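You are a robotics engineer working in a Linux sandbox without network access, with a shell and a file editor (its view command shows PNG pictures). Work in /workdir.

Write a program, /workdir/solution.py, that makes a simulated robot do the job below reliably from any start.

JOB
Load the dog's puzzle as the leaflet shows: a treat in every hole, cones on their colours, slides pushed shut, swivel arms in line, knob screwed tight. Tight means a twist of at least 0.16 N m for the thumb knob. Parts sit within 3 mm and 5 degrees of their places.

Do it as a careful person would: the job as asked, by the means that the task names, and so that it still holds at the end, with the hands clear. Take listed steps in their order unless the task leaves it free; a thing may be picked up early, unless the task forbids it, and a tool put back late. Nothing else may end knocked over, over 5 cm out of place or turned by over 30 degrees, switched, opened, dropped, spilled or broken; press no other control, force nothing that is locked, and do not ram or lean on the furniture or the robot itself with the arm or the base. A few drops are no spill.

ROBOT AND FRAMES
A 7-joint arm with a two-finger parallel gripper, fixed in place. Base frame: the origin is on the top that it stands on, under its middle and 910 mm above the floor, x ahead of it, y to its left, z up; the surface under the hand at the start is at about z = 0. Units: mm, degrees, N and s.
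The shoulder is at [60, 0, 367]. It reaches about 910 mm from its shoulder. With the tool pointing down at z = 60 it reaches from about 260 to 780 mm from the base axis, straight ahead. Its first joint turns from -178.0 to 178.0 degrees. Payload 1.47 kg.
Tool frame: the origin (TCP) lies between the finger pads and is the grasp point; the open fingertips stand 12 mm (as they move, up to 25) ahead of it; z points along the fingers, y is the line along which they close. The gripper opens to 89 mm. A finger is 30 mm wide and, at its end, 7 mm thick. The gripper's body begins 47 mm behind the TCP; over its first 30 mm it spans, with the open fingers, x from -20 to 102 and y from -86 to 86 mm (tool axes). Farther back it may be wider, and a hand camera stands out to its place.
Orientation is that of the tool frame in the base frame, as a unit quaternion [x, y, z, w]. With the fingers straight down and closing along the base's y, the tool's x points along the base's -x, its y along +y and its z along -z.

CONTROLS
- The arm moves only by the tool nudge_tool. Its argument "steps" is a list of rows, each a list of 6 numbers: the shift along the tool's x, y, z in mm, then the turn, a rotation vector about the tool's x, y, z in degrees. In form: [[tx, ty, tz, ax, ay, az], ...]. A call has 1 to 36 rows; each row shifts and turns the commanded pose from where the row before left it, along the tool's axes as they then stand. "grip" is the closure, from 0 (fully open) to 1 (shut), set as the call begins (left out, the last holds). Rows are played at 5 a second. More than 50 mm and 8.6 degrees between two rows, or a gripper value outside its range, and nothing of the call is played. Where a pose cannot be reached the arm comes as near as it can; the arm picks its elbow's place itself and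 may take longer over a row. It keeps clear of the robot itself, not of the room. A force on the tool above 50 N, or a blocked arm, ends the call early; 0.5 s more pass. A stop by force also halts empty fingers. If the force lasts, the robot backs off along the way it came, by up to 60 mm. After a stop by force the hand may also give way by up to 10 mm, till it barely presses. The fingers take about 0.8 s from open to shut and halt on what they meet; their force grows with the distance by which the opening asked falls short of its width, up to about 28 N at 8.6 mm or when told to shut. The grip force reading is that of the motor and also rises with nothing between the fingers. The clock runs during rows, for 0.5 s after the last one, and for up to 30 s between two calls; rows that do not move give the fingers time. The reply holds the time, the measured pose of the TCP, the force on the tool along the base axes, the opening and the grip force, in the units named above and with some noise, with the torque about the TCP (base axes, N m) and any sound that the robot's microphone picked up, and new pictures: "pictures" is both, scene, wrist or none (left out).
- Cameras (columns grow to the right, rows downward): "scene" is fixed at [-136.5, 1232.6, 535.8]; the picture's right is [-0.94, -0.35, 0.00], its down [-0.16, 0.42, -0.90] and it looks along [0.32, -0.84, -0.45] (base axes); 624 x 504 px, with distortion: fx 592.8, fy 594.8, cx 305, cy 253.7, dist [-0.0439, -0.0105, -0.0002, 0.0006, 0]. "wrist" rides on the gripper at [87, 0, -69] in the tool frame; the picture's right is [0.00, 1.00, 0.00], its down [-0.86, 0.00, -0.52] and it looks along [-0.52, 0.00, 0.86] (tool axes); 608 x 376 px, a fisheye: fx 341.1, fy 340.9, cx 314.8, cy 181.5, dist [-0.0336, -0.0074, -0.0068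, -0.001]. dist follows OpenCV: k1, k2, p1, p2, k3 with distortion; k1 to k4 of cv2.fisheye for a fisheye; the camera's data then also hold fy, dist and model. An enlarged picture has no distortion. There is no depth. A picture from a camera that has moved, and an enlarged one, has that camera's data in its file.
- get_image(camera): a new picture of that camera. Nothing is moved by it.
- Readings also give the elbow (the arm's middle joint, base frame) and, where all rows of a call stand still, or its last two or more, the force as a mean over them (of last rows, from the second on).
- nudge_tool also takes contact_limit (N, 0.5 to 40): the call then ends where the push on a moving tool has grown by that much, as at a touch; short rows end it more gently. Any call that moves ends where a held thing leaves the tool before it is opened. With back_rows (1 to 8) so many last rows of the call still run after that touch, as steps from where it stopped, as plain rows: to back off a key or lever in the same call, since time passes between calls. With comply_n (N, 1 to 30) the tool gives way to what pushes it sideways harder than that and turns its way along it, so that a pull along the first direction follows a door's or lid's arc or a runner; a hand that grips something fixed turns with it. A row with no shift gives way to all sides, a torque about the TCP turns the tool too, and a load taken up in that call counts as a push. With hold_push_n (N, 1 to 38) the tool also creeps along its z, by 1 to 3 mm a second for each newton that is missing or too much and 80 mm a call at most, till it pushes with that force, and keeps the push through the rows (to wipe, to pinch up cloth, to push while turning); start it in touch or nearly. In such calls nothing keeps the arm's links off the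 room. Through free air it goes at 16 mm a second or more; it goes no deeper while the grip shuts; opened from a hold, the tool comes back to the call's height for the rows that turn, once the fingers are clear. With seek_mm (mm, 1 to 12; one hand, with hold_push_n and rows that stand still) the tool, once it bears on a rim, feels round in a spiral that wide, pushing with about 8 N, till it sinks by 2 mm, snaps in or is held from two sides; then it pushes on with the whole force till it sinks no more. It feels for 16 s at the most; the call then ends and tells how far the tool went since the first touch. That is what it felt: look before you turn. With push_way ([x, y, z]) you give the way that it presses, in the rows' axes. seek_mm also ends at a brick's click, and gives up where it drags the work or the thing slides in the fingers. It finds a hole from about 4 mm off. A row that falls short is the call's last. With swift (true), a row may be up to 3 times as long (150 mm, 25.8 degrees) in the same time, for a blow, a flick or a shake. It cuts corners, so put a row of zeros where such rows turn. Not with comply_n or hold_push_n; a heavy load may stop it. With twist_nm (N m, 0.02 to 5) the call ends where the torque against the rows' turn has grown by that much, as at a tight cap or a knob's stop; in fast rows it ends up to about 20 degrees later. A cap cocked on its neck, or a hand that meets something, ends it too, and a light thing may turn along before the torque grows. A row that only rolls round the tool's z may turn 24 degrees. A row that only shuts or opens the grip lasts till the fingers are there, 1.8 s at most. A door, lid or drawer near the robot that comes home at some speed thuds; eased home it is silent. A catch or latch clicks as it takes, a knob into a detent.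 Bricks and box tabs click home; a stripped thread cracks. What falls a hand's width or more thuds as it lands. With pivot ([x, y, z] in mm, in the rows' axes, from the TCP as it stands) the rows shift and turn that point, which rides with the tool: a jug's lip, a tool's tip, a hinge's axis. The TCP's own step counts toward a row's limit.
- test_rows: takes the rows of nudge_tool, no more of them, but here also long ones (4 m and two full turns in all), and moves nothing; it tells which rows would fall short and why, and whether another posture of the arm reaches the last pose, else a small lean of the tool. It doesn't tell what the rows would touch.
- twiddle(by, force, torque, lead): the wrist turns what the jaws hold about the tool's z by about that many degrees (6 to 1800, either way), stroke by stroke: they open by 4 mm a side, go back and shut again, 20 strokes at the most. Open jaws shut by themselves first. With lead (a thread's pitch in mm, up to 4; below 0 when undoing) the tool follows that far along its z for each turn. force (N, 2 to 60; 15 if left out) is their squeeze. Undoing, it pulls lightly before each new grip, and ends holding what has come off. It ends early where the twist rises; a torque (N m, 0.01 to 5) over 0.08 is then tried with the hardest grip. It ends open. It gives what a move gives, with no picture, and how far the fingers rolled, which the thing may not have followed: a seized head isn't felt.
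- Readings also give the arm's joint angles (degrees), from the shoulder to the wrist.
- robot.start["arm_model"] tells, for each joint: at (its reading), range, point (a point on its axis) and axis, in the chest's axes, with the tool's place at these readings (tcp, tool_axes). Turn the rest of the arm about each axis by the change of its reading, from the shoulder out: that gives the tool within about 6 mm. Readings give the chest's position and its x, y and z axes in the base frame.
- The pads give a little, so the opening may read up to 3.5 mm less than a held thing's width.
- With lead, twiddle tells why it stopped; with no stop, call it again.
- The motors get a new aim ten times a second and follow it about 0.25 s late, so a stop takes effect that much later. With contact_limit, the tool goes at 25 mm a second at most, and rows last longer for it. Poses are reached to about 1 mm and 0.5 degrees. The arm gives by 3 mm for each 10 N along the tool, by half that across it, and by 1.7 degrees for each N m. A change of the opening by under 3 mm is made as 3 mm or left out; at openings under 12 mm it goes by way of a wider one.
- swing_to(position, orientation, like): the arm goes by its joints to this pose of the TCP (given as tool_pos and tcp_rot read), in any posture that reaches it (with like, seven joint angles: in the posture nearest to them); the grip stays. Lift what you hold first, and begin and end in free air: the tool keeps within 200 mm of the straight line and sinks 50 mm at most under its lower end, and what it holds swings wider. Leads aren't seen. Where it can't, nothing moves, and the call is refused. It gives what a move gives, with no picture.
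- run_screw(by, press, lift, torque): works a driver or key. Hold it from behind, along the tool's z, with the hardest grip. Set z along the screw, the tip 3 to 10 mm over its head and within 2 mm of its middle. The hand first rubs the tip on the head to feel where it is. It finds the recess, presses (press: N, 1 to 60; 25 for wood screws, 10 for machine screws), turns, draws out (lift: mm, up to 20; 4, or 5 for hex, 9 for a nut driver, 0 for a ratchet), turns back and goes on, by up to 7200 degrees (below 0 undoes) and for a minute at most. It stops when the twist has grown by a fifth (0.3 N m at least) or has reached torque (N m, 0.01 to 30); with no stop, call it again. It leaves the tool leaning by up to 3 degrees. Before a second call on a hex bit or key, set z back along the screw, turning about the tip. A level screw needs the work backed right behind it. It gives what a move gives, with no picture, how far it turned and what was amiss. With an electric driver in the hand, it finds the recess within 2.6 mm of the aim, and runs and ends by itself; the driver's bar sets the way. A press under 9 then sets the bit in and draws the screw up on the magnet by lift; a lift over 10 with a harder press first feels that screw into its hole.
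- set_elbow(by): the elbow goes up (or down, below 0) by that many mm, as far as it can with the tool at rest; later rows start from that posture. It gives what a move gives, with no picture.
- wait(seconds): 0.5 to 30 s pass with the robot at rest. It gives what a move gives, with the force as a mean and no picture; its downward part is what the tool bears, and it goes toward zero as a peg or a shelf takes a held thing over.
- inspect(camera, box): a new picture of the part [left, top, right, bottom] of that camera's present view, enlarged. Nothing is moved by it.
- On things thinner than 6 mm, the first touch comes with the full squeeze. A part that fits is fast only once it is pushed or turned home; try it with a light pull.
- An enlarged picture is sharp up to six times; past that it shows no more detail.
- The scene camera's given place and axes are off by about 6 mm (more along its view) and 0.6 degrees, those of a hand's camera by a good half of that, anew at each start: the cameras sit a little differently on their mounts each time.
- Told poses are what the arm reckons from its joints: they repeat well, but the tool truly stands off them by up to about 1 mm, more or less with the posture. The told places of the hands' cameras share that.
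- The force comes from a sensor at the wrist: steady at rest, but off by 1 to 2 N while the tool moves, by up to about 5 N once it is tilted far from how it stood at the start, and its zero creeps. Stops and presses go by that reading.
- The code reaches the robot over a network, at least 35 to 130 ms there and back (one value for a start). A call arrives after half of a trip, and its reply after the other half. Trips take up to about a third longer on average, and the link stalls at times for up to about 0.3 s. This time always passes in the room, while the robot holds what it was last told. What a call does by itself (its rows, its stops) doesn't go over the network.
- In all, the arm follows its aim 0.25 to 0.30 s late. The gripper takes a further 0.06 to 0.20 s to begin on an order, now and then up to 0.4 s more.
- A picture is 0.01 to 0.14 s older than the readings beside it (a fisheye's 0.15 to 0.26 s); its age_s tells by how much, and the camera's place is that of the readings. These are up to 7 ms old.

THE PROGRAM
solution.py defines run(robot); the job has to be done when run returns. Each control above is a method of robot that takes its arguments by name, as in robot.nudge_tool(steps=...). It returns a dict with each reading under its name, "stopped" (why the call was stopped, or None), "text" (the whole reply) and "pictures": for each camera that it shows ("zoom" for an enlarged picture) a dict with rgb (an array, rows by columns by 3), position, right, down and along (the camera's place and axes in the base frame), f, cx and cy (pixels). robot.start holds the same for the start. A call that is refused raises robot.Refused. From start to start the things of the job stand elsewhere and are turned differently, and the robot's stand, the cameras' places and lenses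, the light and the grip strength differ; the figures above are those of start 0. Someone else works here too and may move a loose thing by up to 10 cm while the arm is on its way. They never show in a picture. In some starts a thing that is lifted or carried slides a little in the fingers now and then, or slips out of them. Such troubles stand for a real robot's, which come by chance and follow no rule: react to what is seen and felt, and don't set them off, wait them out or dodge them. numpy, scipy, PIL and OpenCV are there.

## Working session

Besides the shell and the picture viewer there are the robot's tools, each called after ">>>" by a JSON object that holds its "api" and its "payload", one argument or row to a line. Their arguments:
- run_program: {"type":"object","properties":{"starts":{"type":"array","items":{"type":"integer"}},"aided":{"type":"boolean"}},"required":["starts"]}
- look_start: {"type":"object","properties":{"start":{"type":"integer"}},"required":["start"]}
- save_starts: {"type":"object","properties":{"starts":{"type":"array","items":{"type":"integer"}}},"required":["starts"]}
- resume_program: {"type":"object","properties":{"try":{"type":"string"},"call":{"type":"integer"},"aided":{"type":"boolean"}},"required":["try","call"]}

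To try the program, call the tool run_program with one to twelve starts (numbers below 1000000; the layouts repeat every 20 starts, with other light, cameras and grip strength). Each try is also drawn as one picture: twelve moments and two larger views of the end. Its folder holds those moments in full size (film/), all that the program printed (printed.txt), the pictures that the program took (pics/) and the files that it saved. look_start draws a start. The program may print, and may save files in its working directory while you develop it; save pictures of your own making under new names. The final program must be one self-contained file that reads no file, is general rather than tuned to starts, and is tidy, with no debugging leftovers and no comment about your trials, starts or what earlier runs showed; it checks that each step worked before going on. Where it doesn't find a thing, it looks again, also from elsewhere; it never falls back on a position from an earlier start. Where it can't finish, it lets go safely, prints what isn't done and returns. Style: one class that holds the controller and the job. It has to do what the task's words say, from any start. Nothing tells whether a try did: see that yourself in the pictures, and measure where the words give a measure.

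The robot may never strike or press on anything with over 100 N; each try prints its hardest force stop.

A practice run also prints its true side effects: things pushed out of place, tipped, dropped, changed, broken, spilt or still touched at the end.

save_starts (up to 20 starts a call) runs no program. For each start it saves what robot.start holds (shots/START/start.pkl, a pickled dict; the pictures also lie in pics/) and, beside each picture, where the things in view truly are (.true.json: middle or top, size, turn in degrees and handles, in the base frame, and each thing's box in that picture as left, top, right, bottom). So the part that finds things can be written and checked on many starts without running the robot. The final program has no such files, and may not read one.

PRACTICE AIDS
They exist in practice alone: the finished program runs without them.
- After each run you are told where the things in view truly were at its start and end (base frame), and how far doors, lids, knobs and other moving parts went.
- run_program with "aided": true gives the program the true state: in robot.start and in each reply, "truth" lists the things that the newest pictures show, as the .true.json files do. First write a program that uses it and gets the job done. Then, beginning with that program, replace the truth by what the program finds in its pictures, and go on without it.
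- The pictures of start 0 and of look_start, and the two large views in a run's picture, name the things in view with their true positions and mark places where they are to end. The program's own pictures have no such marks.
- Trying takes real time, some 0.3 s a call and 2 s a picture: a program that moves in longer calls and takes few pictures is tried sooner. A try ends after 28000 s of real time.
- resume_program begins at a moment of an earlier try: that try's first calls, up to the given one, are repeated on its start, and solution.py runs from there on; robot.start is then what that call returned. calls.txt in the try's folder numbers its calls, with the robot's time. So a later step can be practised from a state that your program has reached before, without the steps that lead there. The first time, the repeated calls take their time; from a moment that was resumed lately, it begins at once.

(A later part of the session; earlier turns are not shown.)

View /workdir/pics/a.png

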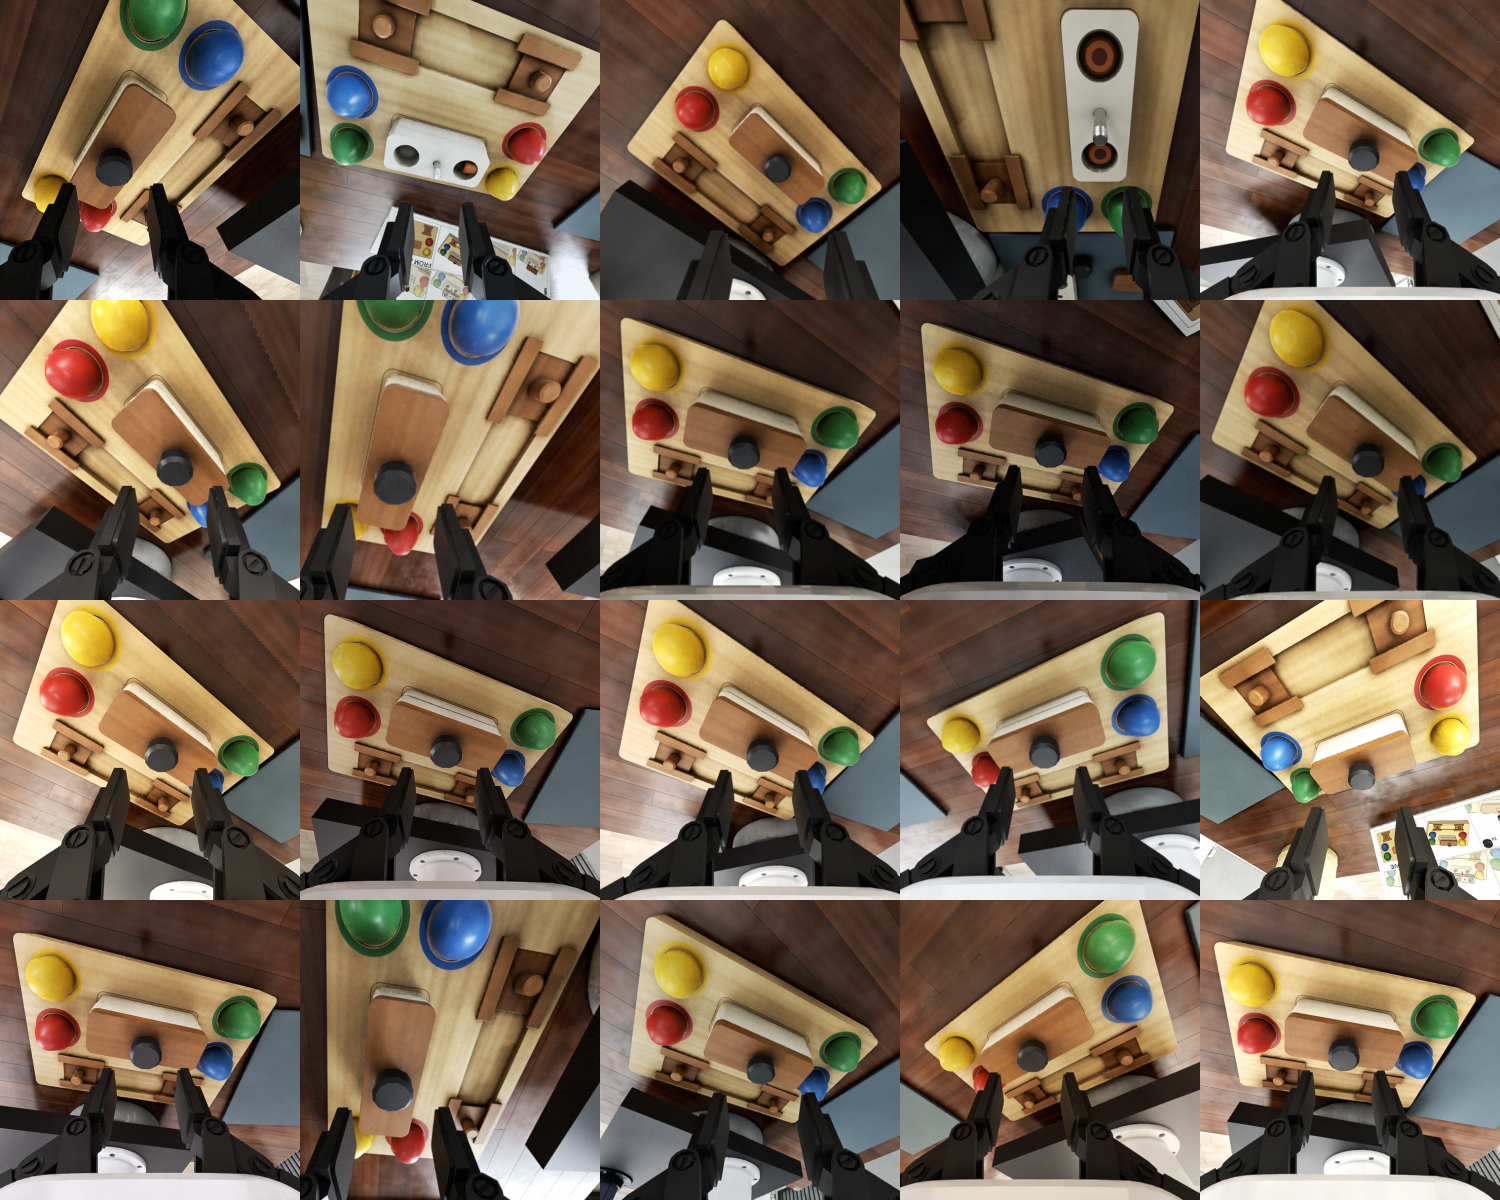

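>>> {"api": "run_program", "payload": {
  "starts": [160,161,162,163,164,165,166,167,168,169,174,179]
}}

```text
start 160: the program ran to its end; ended at 1739 s after 1053 calls; force stops 0; side effects: none; picture: runs/060_start160/film.png
truly, at the start (base frame, mm): dog puzzle base middle [270.0, 185.0, 52.0], turned -90.0 degrees; dog treat middle [25.0, 266.0, 8.0], turned -26.0 degrees; dog treat middle [231.0, 643.0, 18.0], turned 162.0 degrees; dog treat middle [92.0, 607.0, 8.0], turned -56.0 degrees; dog treat middle [109.0, 662.0, 8.0], turned -176.0 degrees; dog treat middle [277.0, 397.0, 8.0], turned 164.0 degrees; dog treat middle [409.0, 329.0, 8.0], turned -109.0 degrees; dog treat middle [153.0, 694.0, 12.0], turned -79.0 degrees; dog treat middle [485.0, 536.0, 8.0], turned 9.0 degrees; dog treat middle [369.0, 602.0, 18.0], turned -19.0 degrees; dog treat middle [348.0, 410.0, 8.0], turned -136.0 degrees; red cone middle [234.0, 799.0, 25.0], turned -126.0 degrees; yellow cone middle [433.0, 404.0, 25.0], turned 125.0 degrees; green cone middle [96.0, 532.0, 25.0], turned -102.0 degrees; blue cone middle [417.0, 534.0, 35.0], turned -99.0 degrees; slide cover middle [280.0, -84.0, 24.0], turned -82.0 degrees
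truly, at the end (base frame, mm): dog puzzle base middle [270.0, 185.0, 52.0], turned -90.0 degrees; red cone middle [274.0, 295.0, 49.0], turned 148.0 degrees; yellow cone middle [340.0, 295.0, 49.0], turned 123.0 degrees; green cone middle [341.0, 76.0, 49.0], turned -105.0 degrees; blue cone middle [275.0, 75.0, 49.0], turned -110.0 degrees; slide cover middle [204.0, 266.0, 40.0], turned -90.0 degrees; slide cover middle [203.0, 104.0, 40.0], turned -90.0 degrees; swivel arm middle [309.0, 185.0, 69.0], turned 90.0 degrees; swivel arm middle [309.0, 186.0, 46.0], turned 90.0 degrees; swivel cover middle [310.0, 185.0, 86.0], turned -90.0 degrees; thumb knob middle [310.0, 185.0, 104.0], turned 31.0 degrees; dog puzzle leaflet middle [593.0, 282.0, 133.0], turned -95.0 degrees
The puzzle is loaded.
1738.7 s 1053 calls 234 cpu {'straight': 185, 'glide': 155, 'swing': 376}

start 161: the program ran to its end; ended at 1654 s after 986 calls; force stops 0; side effects: none; picture: runs/060_start161/film.png
truly, at the start (base frame, mm): dog puzzle base middle [284.0, 131.0, 52.0], turned -86.0 degrees; dog treat middle [542.0, 558.0, 8.0], turned 38.0 degrees; dog treat middle [158.0, 391.0, 8.0], turned 133.0 degrees; dog treat middle [413.0, 319.0, 8.0], turned 165.0 degrees; dog treat middle [323.0, 368.0, 8.0], turned 121.0 degrees; dog treat middle [239.0, 640.0, 18.0], turned -111.0 degrees; dog treat middle [315.0, 543.0, 18.0], turned 89.0 degrees; dog treat middle [459.0, 157.0, 8.0], turned -71.0 degrees; dog treat middle [134.0, 313.0, 8.0], turned 60.0 degrees; dog treat middle [506.0, 624.0, 8.0], turned 37.0 degrees; dog treat middle [-13.0, 329.0, 8.0], turned 165.0 degrees; red cone middle [35.0, 402.0, 25.0], turned 50.0 degrees; yellow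 cone middle [365.0, 613.0, 35.0], turned 25.0 degrees; green cone middle [225.0, 344.0, 25.0], turned -6.0 degrees; blue cone middle [79.0, 596.0, 25.0], turned -31.0 degrees; slide cover middle [546.0, 24.0, 14.0], turned -9.0 degrees
truly, at the end (base frame, mm): dog puzzle base middle [283.0, 131.0, 52.0], turned -86.0 degrees; red cone middle [282.0, 242.0, 49.0], turned -17.0 degrees; yellow cone middle [346.0, 245.0, 49.0], turned 32.0 degrees; green cone middle [361.0, 26.0, 49.0], turned -5.0 degrees; blue cone middle [296.0, 21.0, 49.0], turned -74.0 degrees; slide cover middle [222.0, 46.0, 40.0], turned -86.0 degrees; slide cover middle [212.0, 207.0, 40.0], turned 94.0 degrees; swivel arm middle [323.0, 133.0, 46.0], turned -86.0 degrees; swivel arm middle [323.0, 133.0, 69.0], turned -86.0 degrees; swivel cover middle [323.0, 133.0, 86.0], turned -86.0 degrees; thumb knob middle [323.0, 134.0, 104.0], turned 79.0 degrees; dog puzzle leaflet middle [615.0, 302.0, 133.0], turned -96.0 degrees
The puzzle is loaded.
1653.7 s 986 calls 230 cpu {'straight': 180, 'glide': 148, 'swing': 358}

start 162: the program ran to its end; ended at 1615 s after 963 calls; force stops 0; side effects: none; picture: runs/060_start162/film.png
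truly, at the start (base frame, mm): dog puzzle base middle [246.0, 91.0, 52.0], turned -94.0 degrees; dog treat middle [454.0, 262.0, 8.0], turned 23.0 degrees; dog treat middle [493.0, 519.0, 8.0], turned 90.0 degrees; dog treat middle [171.0, 501.0, 18.0], turned 83.0 degrees; dog treat middle [8.0, 362.0, 8.0], turned -39.0 degrees; dog treat middle [335.0, 548.0, 18.0], turned 3.0 degrees; dog treat middle [432.0, 313.0, 8.0], turned 100.0 degrees; dog treat middle [175.0, 598.0, 18.0], turned 71.0 degrees; dog treat middle [231.0, 659.0, 8.0], turned -21.0 degrees; dog treat middle [74.0, 266.0, 8.0], turned -12.0 degrees; dog treat middle [113.0, 394.0, 8.0], turned -133.0 degrees; red cone middle [393.0, 418.0, 35.0], turned 38.0 degrees; yellow cone middle [126.0, 305.0, 25.0], turned 88.0 degrees; green cone middle [311.0, 433.0, 35.0], turned 33.0 degrees; blue cone middle [459.0, 168.0, 25.0], turned 162.0 degrees; slide cover middle [466.0, -364.0, 14.0], turned 59.0 degrees
truly, at the end (base frame, mm): dog puzzle base middle [246.0, 91.0, 52.0], turned -94.0 degrees; red cone middle [259.0, 199.0, 49.0], turned 37.0 degrees; yellow cone middle [323.0, 196.0, 49.0], turned 86.0 degrees; green cone middle [308.0, -24.0, 49.0], turned 27.0 degrees; blue cone middle [243.0, -20.0, 49.0], turned 64.0 degrees; slide cover middle [185.0, 176.0, 40.0], turned 86.0 degrees; slide cover middle [173.0, 15.0, 40.0], turned 86.0 degrees; swivel arm middle [285.0, 87.0, 46.0], turned -94.0 degrees; swivel arm middle [286.0, 88.0, 69.0], turned 86.0 degrees; swivel cover middle [285.0, 88.0, 86.0], turned 86.0 degrees; thumb knob middle [286.0, 88.0, 104.0], turned -31.0 degrees; dog puzzle leaflet middle [631.0, 230.0, 133.0], turned -99.0 degrees
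The puzzle is loaded.
1614.7 s 963 calls 217 cpu {'straight': 171, 'glide': 169, 'swing': 329}

start 163: the program ran to its end; ended at 1740 s after 1105 calls; force stops 0; side effects: none; picture: runs/060_start163/film.png
truly, at the start (base frame, mm): dog puzzle base middle [220.0, 235.0, 52.0], turned -90.0 degrees; dog treat middle [124.0, 651.0, 18.0], turned 93.0 degrees; dog treat middle [33.0, 531.0, 8.0], turned -110.0 degrees; dog treat middle [228.0, 448.0, 8.0], turned -18.0 degrees; dog treat middle [134.0, 596.0, 18.0], turned 1.0 degrees; dog treat middle [338.0, 517.0, 8.0], turned -22.0 degrees; dog treat middle [427.0, 645.0, 8.0], turned 28.0 degrees; dog treat middle [365.0, 699.0, 18.0], turned 136.0 degrees; dog treat middle [-14.0, 647.0, 8.0], turned -115.0 degrees; dog treat middle [132.0, 723.0, 18.0], turned 87.0 degrees; dog treat middle [398.0, 357.0, 8.0], turned -80.0 degrees; red cone middle [116.0, 451.0, 25.0], turned -95.0 degrees; yellow cone middle [330.0, 449.0, 25.0], turned 27.0 degrees; green cone middle [13.0, 398.0, 25.0], turned 115.0 degrees; blue cone middle [282.0, 672.0, 35.0], turned 111.0 degrees; slide cover middle [407.0, 25.0, 14.0], turned 79.0 degrees
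truly, at the end (base frame, mm): dog puzzle base middle [234.0, 232.0, 52.0], turned -91.0 degrees; red cone middle [241.0, 342.0, 49.0], turned -91.0 degrees; yellow cone middle [306.0, 342.0, 49.0], turned 31.0 degrees; green cone middle [303.0, 121.0, 49.0], turned 36.0 degrees; blue cone middle [237.0, 123.0, 49.0], turned 167.0 degrees; slide cover middle [170.0, 314.0, 40.0], turned 89.0 degrees; slide cover middle [168.0, 152.0, 40.0], turned 89.0 degrees; swivel arm middle [274.0, 232.0, 69.0], turned -91.0 degrees; swivel arm middle [274.0, 232.0, 46.0], turned 89.0 degrees; swivel cover middle [274.0, 232.0, 86.0], turned -91.0 degrees; thumb knob middle [274.0, 232.0, 104.0], turned -44.0 degrees; dog puzzle leaflet middle [593.0, 351.0, 133.0], turned -79.0 degrees
The puzzle is loaded.
1739.7 s 1105 calls 281 cpu {'straight': 147, 'glide': 121, 'swing': 375}

start 164: the program ran to its end; ended at 1835 s after 1104 calls; force stops 0; side effects: none; picture: runs/060_start164/film.png
truly, at the start (base frame, mm): dog puzzle base middle [261.0, -136.0, 52.0], turned -138.0 degrees; dog treat middle [557.0, 283.0, 18.0], turned 32.0 degrees; dog treat middle [500.0, 87.0, 18.0], turned -161.0 degrees; dog treat middle [421.0, 334.0, 8.0], turned 146.0 degrees; dog treat middle [582.0, 193.0, 18.0], turned -163.0 degrees; dog treat middle [385.0, 100.0, 8.0], turned -15.0 degrees; dog treat middle [451.0, 124.0, 18.0], turned -158.0 degrees; dog treat middle [751.0, 61.0, 8.0], turned -8.0 degrees; dog treat middle [393.0, 207.0, 8.0], turned -88.0 degrees; dog treat middle [715.0, 136.0, 18.0], turned 138.0 degrees; dog treat middle [594.0, -64.0, 8.0], turned 169.0 degrees; red cone middle [435.0, -226.0, 25.0], turned -151.0 degrees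; yellow cone middle [624.0, 15.0, 35.0], turned -11.0 degrees; green cone middle [198.0, 124.0, 25.0], turned 116.0 degrees; blue cone middle [510.0, -95.0, 25.0], turned 74.0 degrees; slide cover middle [33.0, -300.0, 24.0], turned -163.0 degrees
truly, at the end (base frame, mm): dog puzzle base middle [260.0, -136.0, 52.0], turned -138.0 degrees; red cone middle [345.0, -66.0, 49.0], turned -156.0 degrees; yellow cone middle [388.0, -114.0, 49.0], turned -17.0 degrees; green cone middle [225.0, -262.0, 49.0], turned 74.0 degrees; blue cone middle [182.0, -213.0, 49.0], turned 69.0 degrees; slide cover middle [275.0, -32.0, 40.0], turned -138.0 degrees; slide cover middle [155.0, -141.0, 40.0], turned 42.0 degrees; swivel arm middle [287.0, -166.0, 46.0], turned -138.0 degrees; swivel arm middle [287.0, -166.0, 69.0], turned -138.0 degrees; swivel cover middle [286.0, -165.0, 86.0], turned 42.0 degrees; thumb knob middle [287.0, -166.0, 104.0], turned -49.0 degrees; dog puzzle leaflet middle [592.0, -333.0, 133.0], turned -135.0 degrees; biscuit barrel lid middle [311.0, -594.0, 189.0], turned -165.0 degrees
A part has slipped from the fingers (treat).
The puzzle is loaded.
1835.0 s 1104 calls 315 cpu {'straight': 131, 'glide': 184, 'swing': 478}

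start 165: the program ran to its end; ended at 1619 s after 986 calls; force stops 0; side effects: none; picture: runs/060_start165/film.png
truly, at the start (base frame, mm): dog puzzle base middle [270.0, 185.0, 52.0], turned -90.0 degrees; dog treat middle [93.0, 241.0, 8.0], turned -66.0 degrees; dog treat middle [262.0, 372.0, 8.0], turned 83.0 degrees; dog treat middle [94.0, 398.0, 8.0], turned -9.0 degrees; dog treat middle [514.0, 565.0, 8.0], turned 28.0 degrees; dog treat middle [49.0, 617.0, 8.0], turned -50.0 degrees; dog treat middle [541.0, 660.0, 8.0], turned -6.0 degrees; dog treat middle [445.0, 352.0, 8.0], turned 16.0 degrees; dog treat middle [307.0, 723.0, 11.0], turned -3.0 degrees; dog treat middle [349.0, 385.0, 8.0], turned -146.0 degrees; dog treat middle [199.0, 408.0, 8.0], turned -101.0 degrees; red cone middle [230.0, 636.0, 35.0], turned -74.0 degrees; yellow cone middle [292.0, 546.0, 35.0], turned 87.0 degrees; green cone middle [21.0, 516.0, 25.0], turned 21.0 degrees; blue cone middle [352.0, 613.0, 35.0], turned 40.0 degrees; slide cover middle [272.0, -231.0, 24.0], turned -71.0 degrees
truly, at the end (base frame, mm): dog puzzle base middle [270.0, 185.0, 52.0], turned -90.0 degrees; red cone middle [275.0, 295.0, 49.0], turned -124.0 degrees; yellow cone middle [340.0, 295.0, 49.0], turned 91.0 degrees; green cone middle [341.0, 75.0, 49.0], turned 18.0 degrees; blue cone middle [276.0, 75.0, 49.0], turned 42.0 degrees; slide cover middle [203.0, 266.0, 40.0], turned 90.0 degrees; slide cover middle [205.0, 104.0, 40.0], turned 90.0 degrees; swivel arm middle [310.0, 185.0, 46.0], turned -90.0 degrees; swivel arm middle [310.0, 186.0, 69.0], turned -90.0 degrees; swivel cover middle [310.0, 185.0, 86.0], turned 90.0 degrees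; thumb knob middle [310.0, 185.0, 104.0], turned -166.0 degrees; dog puzzle leaflet middle [616.0, 305.0, 133.0], turned -98.0 degrees
The puzzle is loaded.
1618.7 s 986 calls 235 cpu {'straight': 108, 'glide': 146, 'swing': 394}

start 166: the program ran to its end; ended at 1699 s after 958 calls; force stops 0; side effects: none; picture: runs/060_start166/film.png
truly, at the start (base frame, mm): dog puzzle base middle [313.0, 128.0, 52.0], turned -89.0 degrees; dog treat middle [42.0, 601.0, 8.0], turned 11.0 degrees; dog treat middle [73.0, 369.0, 8.0], turned -9.0 degrees; dog treat middle [141.0, 741.0, 8.0], turned -29.0 degrees; dog treat middle [77.0, 303.0, 8.0], turned 55.0 degrees; dog treat middle [302.0, 344.0, 8.0], turned -51.0 degrees; dog treat middle [474.0, 354.0, 8.0], turned -142.0 degrees; dog treat middle [263.0, 657.0, 18.0], turned 117.0 degrees; dog treat middle [236.0, 369.0, 8.0], turned -75.0 degrees; dog treat middle [196.0, 580.0, 18.0], turned -132.0 degrees; dog treat middle [454.0, 292.0, 8.0], turned 68.0 degrees; red cone middle [-2.0, 444.0, 25.0], turned -136.0 degrees; yellow cone middle [288.0, 454.0, 35.0], turned -103.0 degrees; green cone middle [508.0, 594.0, 25.0], turned 113.0 degrees; blue cone middle [426.0, 638.0, 35.0], turned 8.0 degrees; slide cover middle [476.0, -272.0, 14.0], turned 148.0 degrees
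truly, at the end (base frame, mm): dog puzzle base middle [313.0, 128.0, 52.0], turned -89.0 degrees; red cone middle [315.0, 238.0, 49.0], turned -140.0 degrees; yellow cone middle [380.0, 239.0, 49.0], turned -105.0 degrees; green cone middle [385.0, 20.0, 49.0], turned 115.0 degrees; blue cone middle [320.0, 18.0, 49.0], turned 12.0 degrees; slide cover middle [245.0, 207.0, 40.0], turned -89.0 degrees; slide cover middle [249.0, 45.0, 40.0], turned 91.0 degrees; swivel arm middle [352.0, 129.0, 46.0], turned -88.0 degrees; swivel arm middle [353.0, 128.0, 69.0], turned -88.0 degrees; swivel cover middle [352.0, 129.0, 86.0], turned -89.0 degrees; thumb knob middle [353.0, 129.0, 104.0], turned 88.0 degrees; dog puzzle leaflet middle [642.0, 234.0, 133.0], turned -86.0 degrees; biscuit barrel lid middle [640.0, -150.0, 189.0], turned -120.0 degrees
The puzzle is loaded.
1698.5 s 958 calls 221 cpu {'straight': 212, 'glide': 124, 'swing': 391}

start 167: the program ran to its end; ended at 1888 s after 1111 calls; force stops 0; side effects: none; picture: runs/060_start167/film.png
truly, at the start (base frame, mm): dog puzzle base middle [278.0, 145.0, 52.0], turned -80.0 degrees; dog treat middle [566.0, 607.0, 8.0], turned 46.0 degrees; dog treat middle [461.0, 445.0, 8.0], turned 178.0 degrees; dog treat middle [195.0, 619.0, 18.0], turned -83.0 degrees; dog treat middle [44.0, 324.0, 8.0], turned -57.0 degrees; dog treat middle [225.0, 519.0, 18.0], turned -19.0 degrees; dog treat middle [510.0, 523.0, 8.0], turned -29.0 degrees; dog treat middle [209.0, 361.0, 8.0], turned -168.0 degrees; dog treat middle [172.0, 559.0, 18.0], turned 137.0 degrees; dog treat middle [241.0, 642.0, 18.0], turned 110.0 degrees; dog treat middle [8.0, 533.0, 8.0], turned -77.0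 degrees; red cone middle [285.0, 360.0, 25.0], turned -153.0 degrees; yellow cone middle [133.0, 743.0, 25.0], turned 67.0 degrees; green cone middle [442.0, 385.0, 25.0], turned -39.0 degrees; blue cone middle [358.0, 405.0, 25.0], turned 148.0 degrees; slide cover middle [246.0, -228.0, 24.0], turned -91.0 degrees
truly, at the end (base frame, mm): dog puzzle base middle [278.0, 145.0, 52.0], turned -80.0 degrees; red cone middle [263.0, 254.0, 49.0], turned -155.0 degrees; yellow cone middle [327.0, 266.0, 49.0], turned 61.0 degrees; green cone middle [367.0, 50.0, 49.0], turned -45.0 degrees; blue cone middle [302.0, 38.0, 49.0], turned 138.0 degrees; slide cover middle [198.0, 213.0, 40.0], turned -80.0 degrees; slide cover middle [227.0, 54.0, 40.0], turned 100.0 degrees; swivel arm middle [318.0, 153.0, 69.0], turned -80.0 degrees; swivel arm middle [318.0, 153.0, 46.0], turned 100.0 degrees; swivel cover middle [317.0, 152.0, 86.0], turned -79.0 degrees; thumb knob middle [317.0, 153.0, 104.0], turned -69.0 degrees; dog puzzle leaflet middle [616.0, 243.0, 133.0], turned -97.0 degrees
A part has slipped from the fingers (slide).
The puzzle is loaded.
1888.3 s 1111 calls 288 cpu {'straight': 206, 'glide': 181, 'swing': 475}

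start 168: the program ran to its end; ended at 2013 s after 1158 calls; force stops 0; side effects: none; picture: runs/060_start168/film.png
truly, at the start (base frame, mm): dog puzzle base middle [236.0, -116.0, 52.0], turned -136.0 degrees; dog treat middle [537.0, 405.0, 8.0], turned -24.0 degrees; dog treat middle [463.0, 287.0, 8.0], turned 164.0 degrees; dog treat middle [499.0, 223.0, 18.0], turned 161.0 degrees; dog treat middle [373.0, 46.0, 8.0], turned 149.0 degrees; dog treat middle [440.0, -27.0, 8.0], turned -122.0 degrees; dog treat middle [152.0, 97.0, 8.0], turned 22.0 degrees; dog treat middle [296.0, 120.0, 8.0], turned 102.0 degrees; dog treat middle [656.0, 107.0, 18.0], turned 90.0 degrees; dog treat middle [644.0, 265.0, 8.0], turned -97.0 degrees; dog treat middle [421.0, 74.0, 8.0], turned 99.0 degrees; red cone middle [730.0, 27.0, 25.0], turned 46.0 degrees; yellow cone middle [303.0, 231.0, 25.0], turned 55.0 degrees; green cone middle [500.0, -77.0, 25.0], turned 43.0 degrees; blue cone middle [694.0, 151.0, 35.0], turned -80.0 degrees; slide cover middle [-31.0, -410.0, 24.0], turned -175.0 degrees
truly, at the end (base frame, mm): dog puzzle base middle [266.0, -117.0, 52.0], turned -130.0 degrees; red cone middle [341.0, -36.0, 49.0], turned 48.0 degrees; yellow cone middle [391.0, -78.0, 49.0], turned 47.0 degrees; green cone middle [249.0, -247.0, 49.0], turned 45.0 degrees; blue cone middle [200.0, -205.0, 49.0], turned -79.0 degrees; slide cover middle [163.0, -137.0, 40.0], turned -130.0 degrees; slide cover middle [267.0, -12.0, 40.0], turned -130.0 degrees; swivel arm middle [297.0, -143.0, 46.0], turned 50.0 degrees; swivel arm middle [297.0, -144.0, 69.0], turned -130.0 degrees; swivel cover middle [297.0, -144.0, 86.0],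 turned 50.0 degrees; thumb knob middle [297.0, -143.0, 104.0], turned -154.0 degrees; dog puzzle leaflet middle [548.0, -290.0, 133.0], turned -145.0 degrees
A part has slipped from the fingers (treat).
The puzzle is loaded.
2013.2 s 1158 calls 362 cpu {'straight': 246, 'glide': 229, 'swing': 487}

start 169: the program ran to its end; ended at 1837 s after 1050 calls; force stops 0; side effects: none; picture: runs/060_start169/film.png
truly, at the start (base frame, mm): dog puzzle base middle [266.0, 98.0, 52.0], turned -87.0 degrees; dog treat middle [172.0, 465.0, 18.0], turned -87.0 degrees; dog treat middle [127.0, 705.0, 8.0], turned 47.0 degrees; dog treat middle [137.0, 304.0, 8.0], turned 130.0 degrees; dog treat middle [107.0, 355.0, 8.0], turned 8.0 degrees; dog treat middle [278.0, 293.0, 8.0], turned -139.0 degrees; dog treat middle [416.0, 88.0, 8.0], turned -76.0 degrees; dog treat middle [208.0, 578.0, 18.0], turned -117.0 degrees; dog treat middle [161.0, 534.0, 18.0], turned -166.0 degrees; dog treat middle [53.0, 648.0, 8.0], turned 28.0 degrees; red cone middle [16.0, 231.0, 25.0], turned -124.0 degrees; yellow cone middle [7.0, 456.0, 25.0], turned -162.0 degrees; green cone middle [38.0, 338.0, 25.0], turned -37.0 degrees; blue cone middle [448.0, 443.0, 21.0], turned 33.0 degrees; slide cover middle [206.0, -350.0, 14.0], turned -29.0 degrees; slide cover middle [210.0, -120.0, 24.0], turned -123.0 degrees
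truly, at the end (base frame, mm): dog puzzle base middle [266.0, 98.0, 52.0], turned -87.0 degrees; red cone middle [265.0, 208.0, 49.0], turned -125.0 degrees; yellow cone middle [330.0, 212.0, 49.0], turned -170.0 degrees; green cone middle [342.0, -8.0, 49.0], turned -107.0 degrees; blue cone middle [277.0, -12.0, 49.0], turned -87.0 degrees; slide cover middle [205.0, 14.0, 40.0], turned 93.0 degrees; slide cover middle [195.0, 175.0, 40.0], turned -87.0 degrees; swivel arm middle [306.0, 100.0, 69.0], turned -87.0 degrees; swivel arm middle [306.0, 100.0, 46.0], turned -87.0 degrees; swivel cover middle [306.0, 100.0, 86.0], turned -87.0 degrees; thumb knob middle [306.0, 100.0, 104.0], turned -33.0 degrees; dog puzzle leaflet middle [579.0, 246.0, 133.0], turned -91.0 degrees
The puzzle is loaded.
1837.1 s 1049 calls 285 cpu {'straight': 241, 'glide': 184, 'swing': 371}

start 174: the program ran to its end; ended at 1588 s after 937 calls; force stops 0; side effects: none; picture: runs/060_start174/film.png
truly, at the start (base frame, mm): dog puzzle base middle [292.0, 180.0, 52.0], turned -88.0 degrees; dog treat middle [276.0, 609.0, 18.0], turned 129.0 degrees; dog treat middle [281.0, 502.0, 18.0], turned 177.0 degrees; dog treat middle [425.0, 377.0, 8.0], turned -104.0 degrees; dog treat middle [86.0, 564.0, 8.0], turned 150.0 degrees; dog treat middle [387.0, 708.0, 18.0], turned 49.0 degrees; dog treat middle [317.0, 658.0, 18.0], turned 115.0 degrees; dog treat middle [175.0, 384.0, 8.0], turned -139.0 degrees; dog treat middle [511.0, 605.0, 8.0], turned -29.0 degrees; dog treat middle [458.0, 464.0, 8.0], turned -48.0 degrees; dog treat middle [228.0, 665.0, 18.0], turned 76.0 degrees; red cone middle [347.0, 404.0, 25.0], turned 11.0 degrees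; yellow cone middle [270.0, 421.0, 25.0], turned 115.0 degrees; green cone middle [-27.0, 390.0, 25.0], turned 136.0 degrees; blue cone middle [458.0, 303.0, 25.0], turned -96.0 degrees; slide cover middle [200.0, -214.0, 24.0], turned -79.0 degrees
truly, at the end (base frame, mm): dog puzzle base middle [292.0, 180.0, 52.0], turned -88.0 degrees; red cone middle [292.0, 291.0, 49.0], turned 16.0 degrees; yellow cone middle [358.0, 292.0, 49.0], turned 118.0 degrees; green cone middle [365.0, 72.0, 49.0], turned 53.0 degrees; blue cone middle [300.0, 70.0, 49.0], turned 146.0 degrees; slide cover middle [222.0, 258.0, 40.0], turned -88.0 degrees; slide cover middle [229.0, 96.0, 40.0], turned -88.0 degrees; swivel arm middle [331.0, 181.0, 69.0], turned -88.0 degrees; swivel arm middle [332.0, 182.0, 46.0], turned -88.0 degrees; swivel cover middle [332.0, 181.0, 86.0], turned -88.0 degrees; thumb knob middle [332.0, 181.0, 104.0], turned 71.0 degrees; dog puzzle leaflet middle [640.0, 329.0, 133.0], turned -83.0 degrees
The puzzle is loaded.
1587.9 s 937 calls 219 cpu {'straight': 154, 'glide': 138, 'swing': 364}

start 179: the program ran to its end; ended at 1764 s after 1062 calls; force stops 0; side effects: none; picture: runs/060_start179/film.png
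truly, at the start (base frame, mm): dog puzzle base middle [252.0, 91.0, 52.0], turned -85.0 degrees; dog treat middle [-10.0, 488.0, 8.0], turned 168.0 degrees; dog treat middle [335.0, 589.0, 18.0], turned 98.0 degrees; dog treat middle [392.0, 355.0, 8.0], turned 133.0 degrees; dog treat middle [24.0, 293.0, 8.0], turned 150.0 degrees; dog treat middle [298.0, 409.0, 18.0], turned -60.0 degrees; dog treat middle [376.0, 574.0, 18.0], turned -85.0 degrees; dog treat middle [410.0, 296.0, 8.0], turned -59.0 degrees; dog treat middle [444.0, 380.0, 12.0], turned 26.0 degrees; dog treat middle [440.0, 209.0, 8.0], turned -166.0 degrees; dog treat middle [40.0, 525.0, 8.0], turned 116.0 degrees; red cone middle [164.0, 331.0, 25.0], turned 33.0 degrees; yellow cone middle [493.0, 483.0, 25.0], turned 106.0 degrees; green cone middle [199.0, 433.0, 35.0], turned -13.0 degrees; blue cone middle [265.0, 596.0, 35.0], turned 101.0 degrees; slide cover middle [481.0, -316.0, 14.0], turned -160.0 degrees
truly, at the end (base frame, mm): dog puzzle base middle [251.0, 91.0, 52.0], turned -85.0 degrees; red cone middle [246.0, 201.0, 49.0], turned -10.0 degrees; yellow cone middle [311.0, 206.0, 49.0], turned 111.0 degrees; green cone middle [330.0, -11.0, 49.0], turned 172.0 degrees; blue cone middle [266.0, -18.0, 49.0], turned 102.0 degrees; slide cover middle [193.0, 5.0, 40.0], turned -85.0 degrees; slide cover middle [178.0, 166.0, 40.0], turned 95.0 degrees; swivel arm middle [291.0, 94.0, 46.0], turned -85.0 degrees; swivel arm middle [292.0, 95.0, 69.0], turned 95.0 degrees; swivel cover middle [291.0, 95.0, 86.0], turned -85.0 degrees; thumb knob middle [291.0, 95.0, 104.0], turned 75.0 degrees; dog puzzle leaflet middle [653.0, 241.0, 133.0], turned -94.0 degrees
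A part has slipped from the fingers (green).
The puzzle is loaded.
1764.3 s 1062 calls 270 cpu {'straight': 172, 'glide': 166, 'swing': 408}
```

```bash
cd /workdir && cat build.sh && diff -r src src_059 && ./build.sh final && wc -l solution.py && awk 'length>100' solution.py | head; grep -n -i -E "pickle|open\(|truth|dbg|debug|imwrite|\.save\(|np\.load" solution.py | head
```

```text
#!/bin/bash
# ./build.sh [experiment.py]: final.py = the program; solution.py = program + debug hooks (+ experiment); ./build.sh final: solution.py = program
cd /workdir; cat src/a_head.py src/c_move.py src/b_see.py src/d_scene.py $(ls src/[e-z]_*.py 2>/dev/null) > final.py
if [ "$1" = final ]; then cp final.py solution.py; else cat final.py dbg.py ${1:-x_full.py} > solution.py; fi
python -c "import ast;ast.parse(open('solution.py').read())"
2026 solution.py
```

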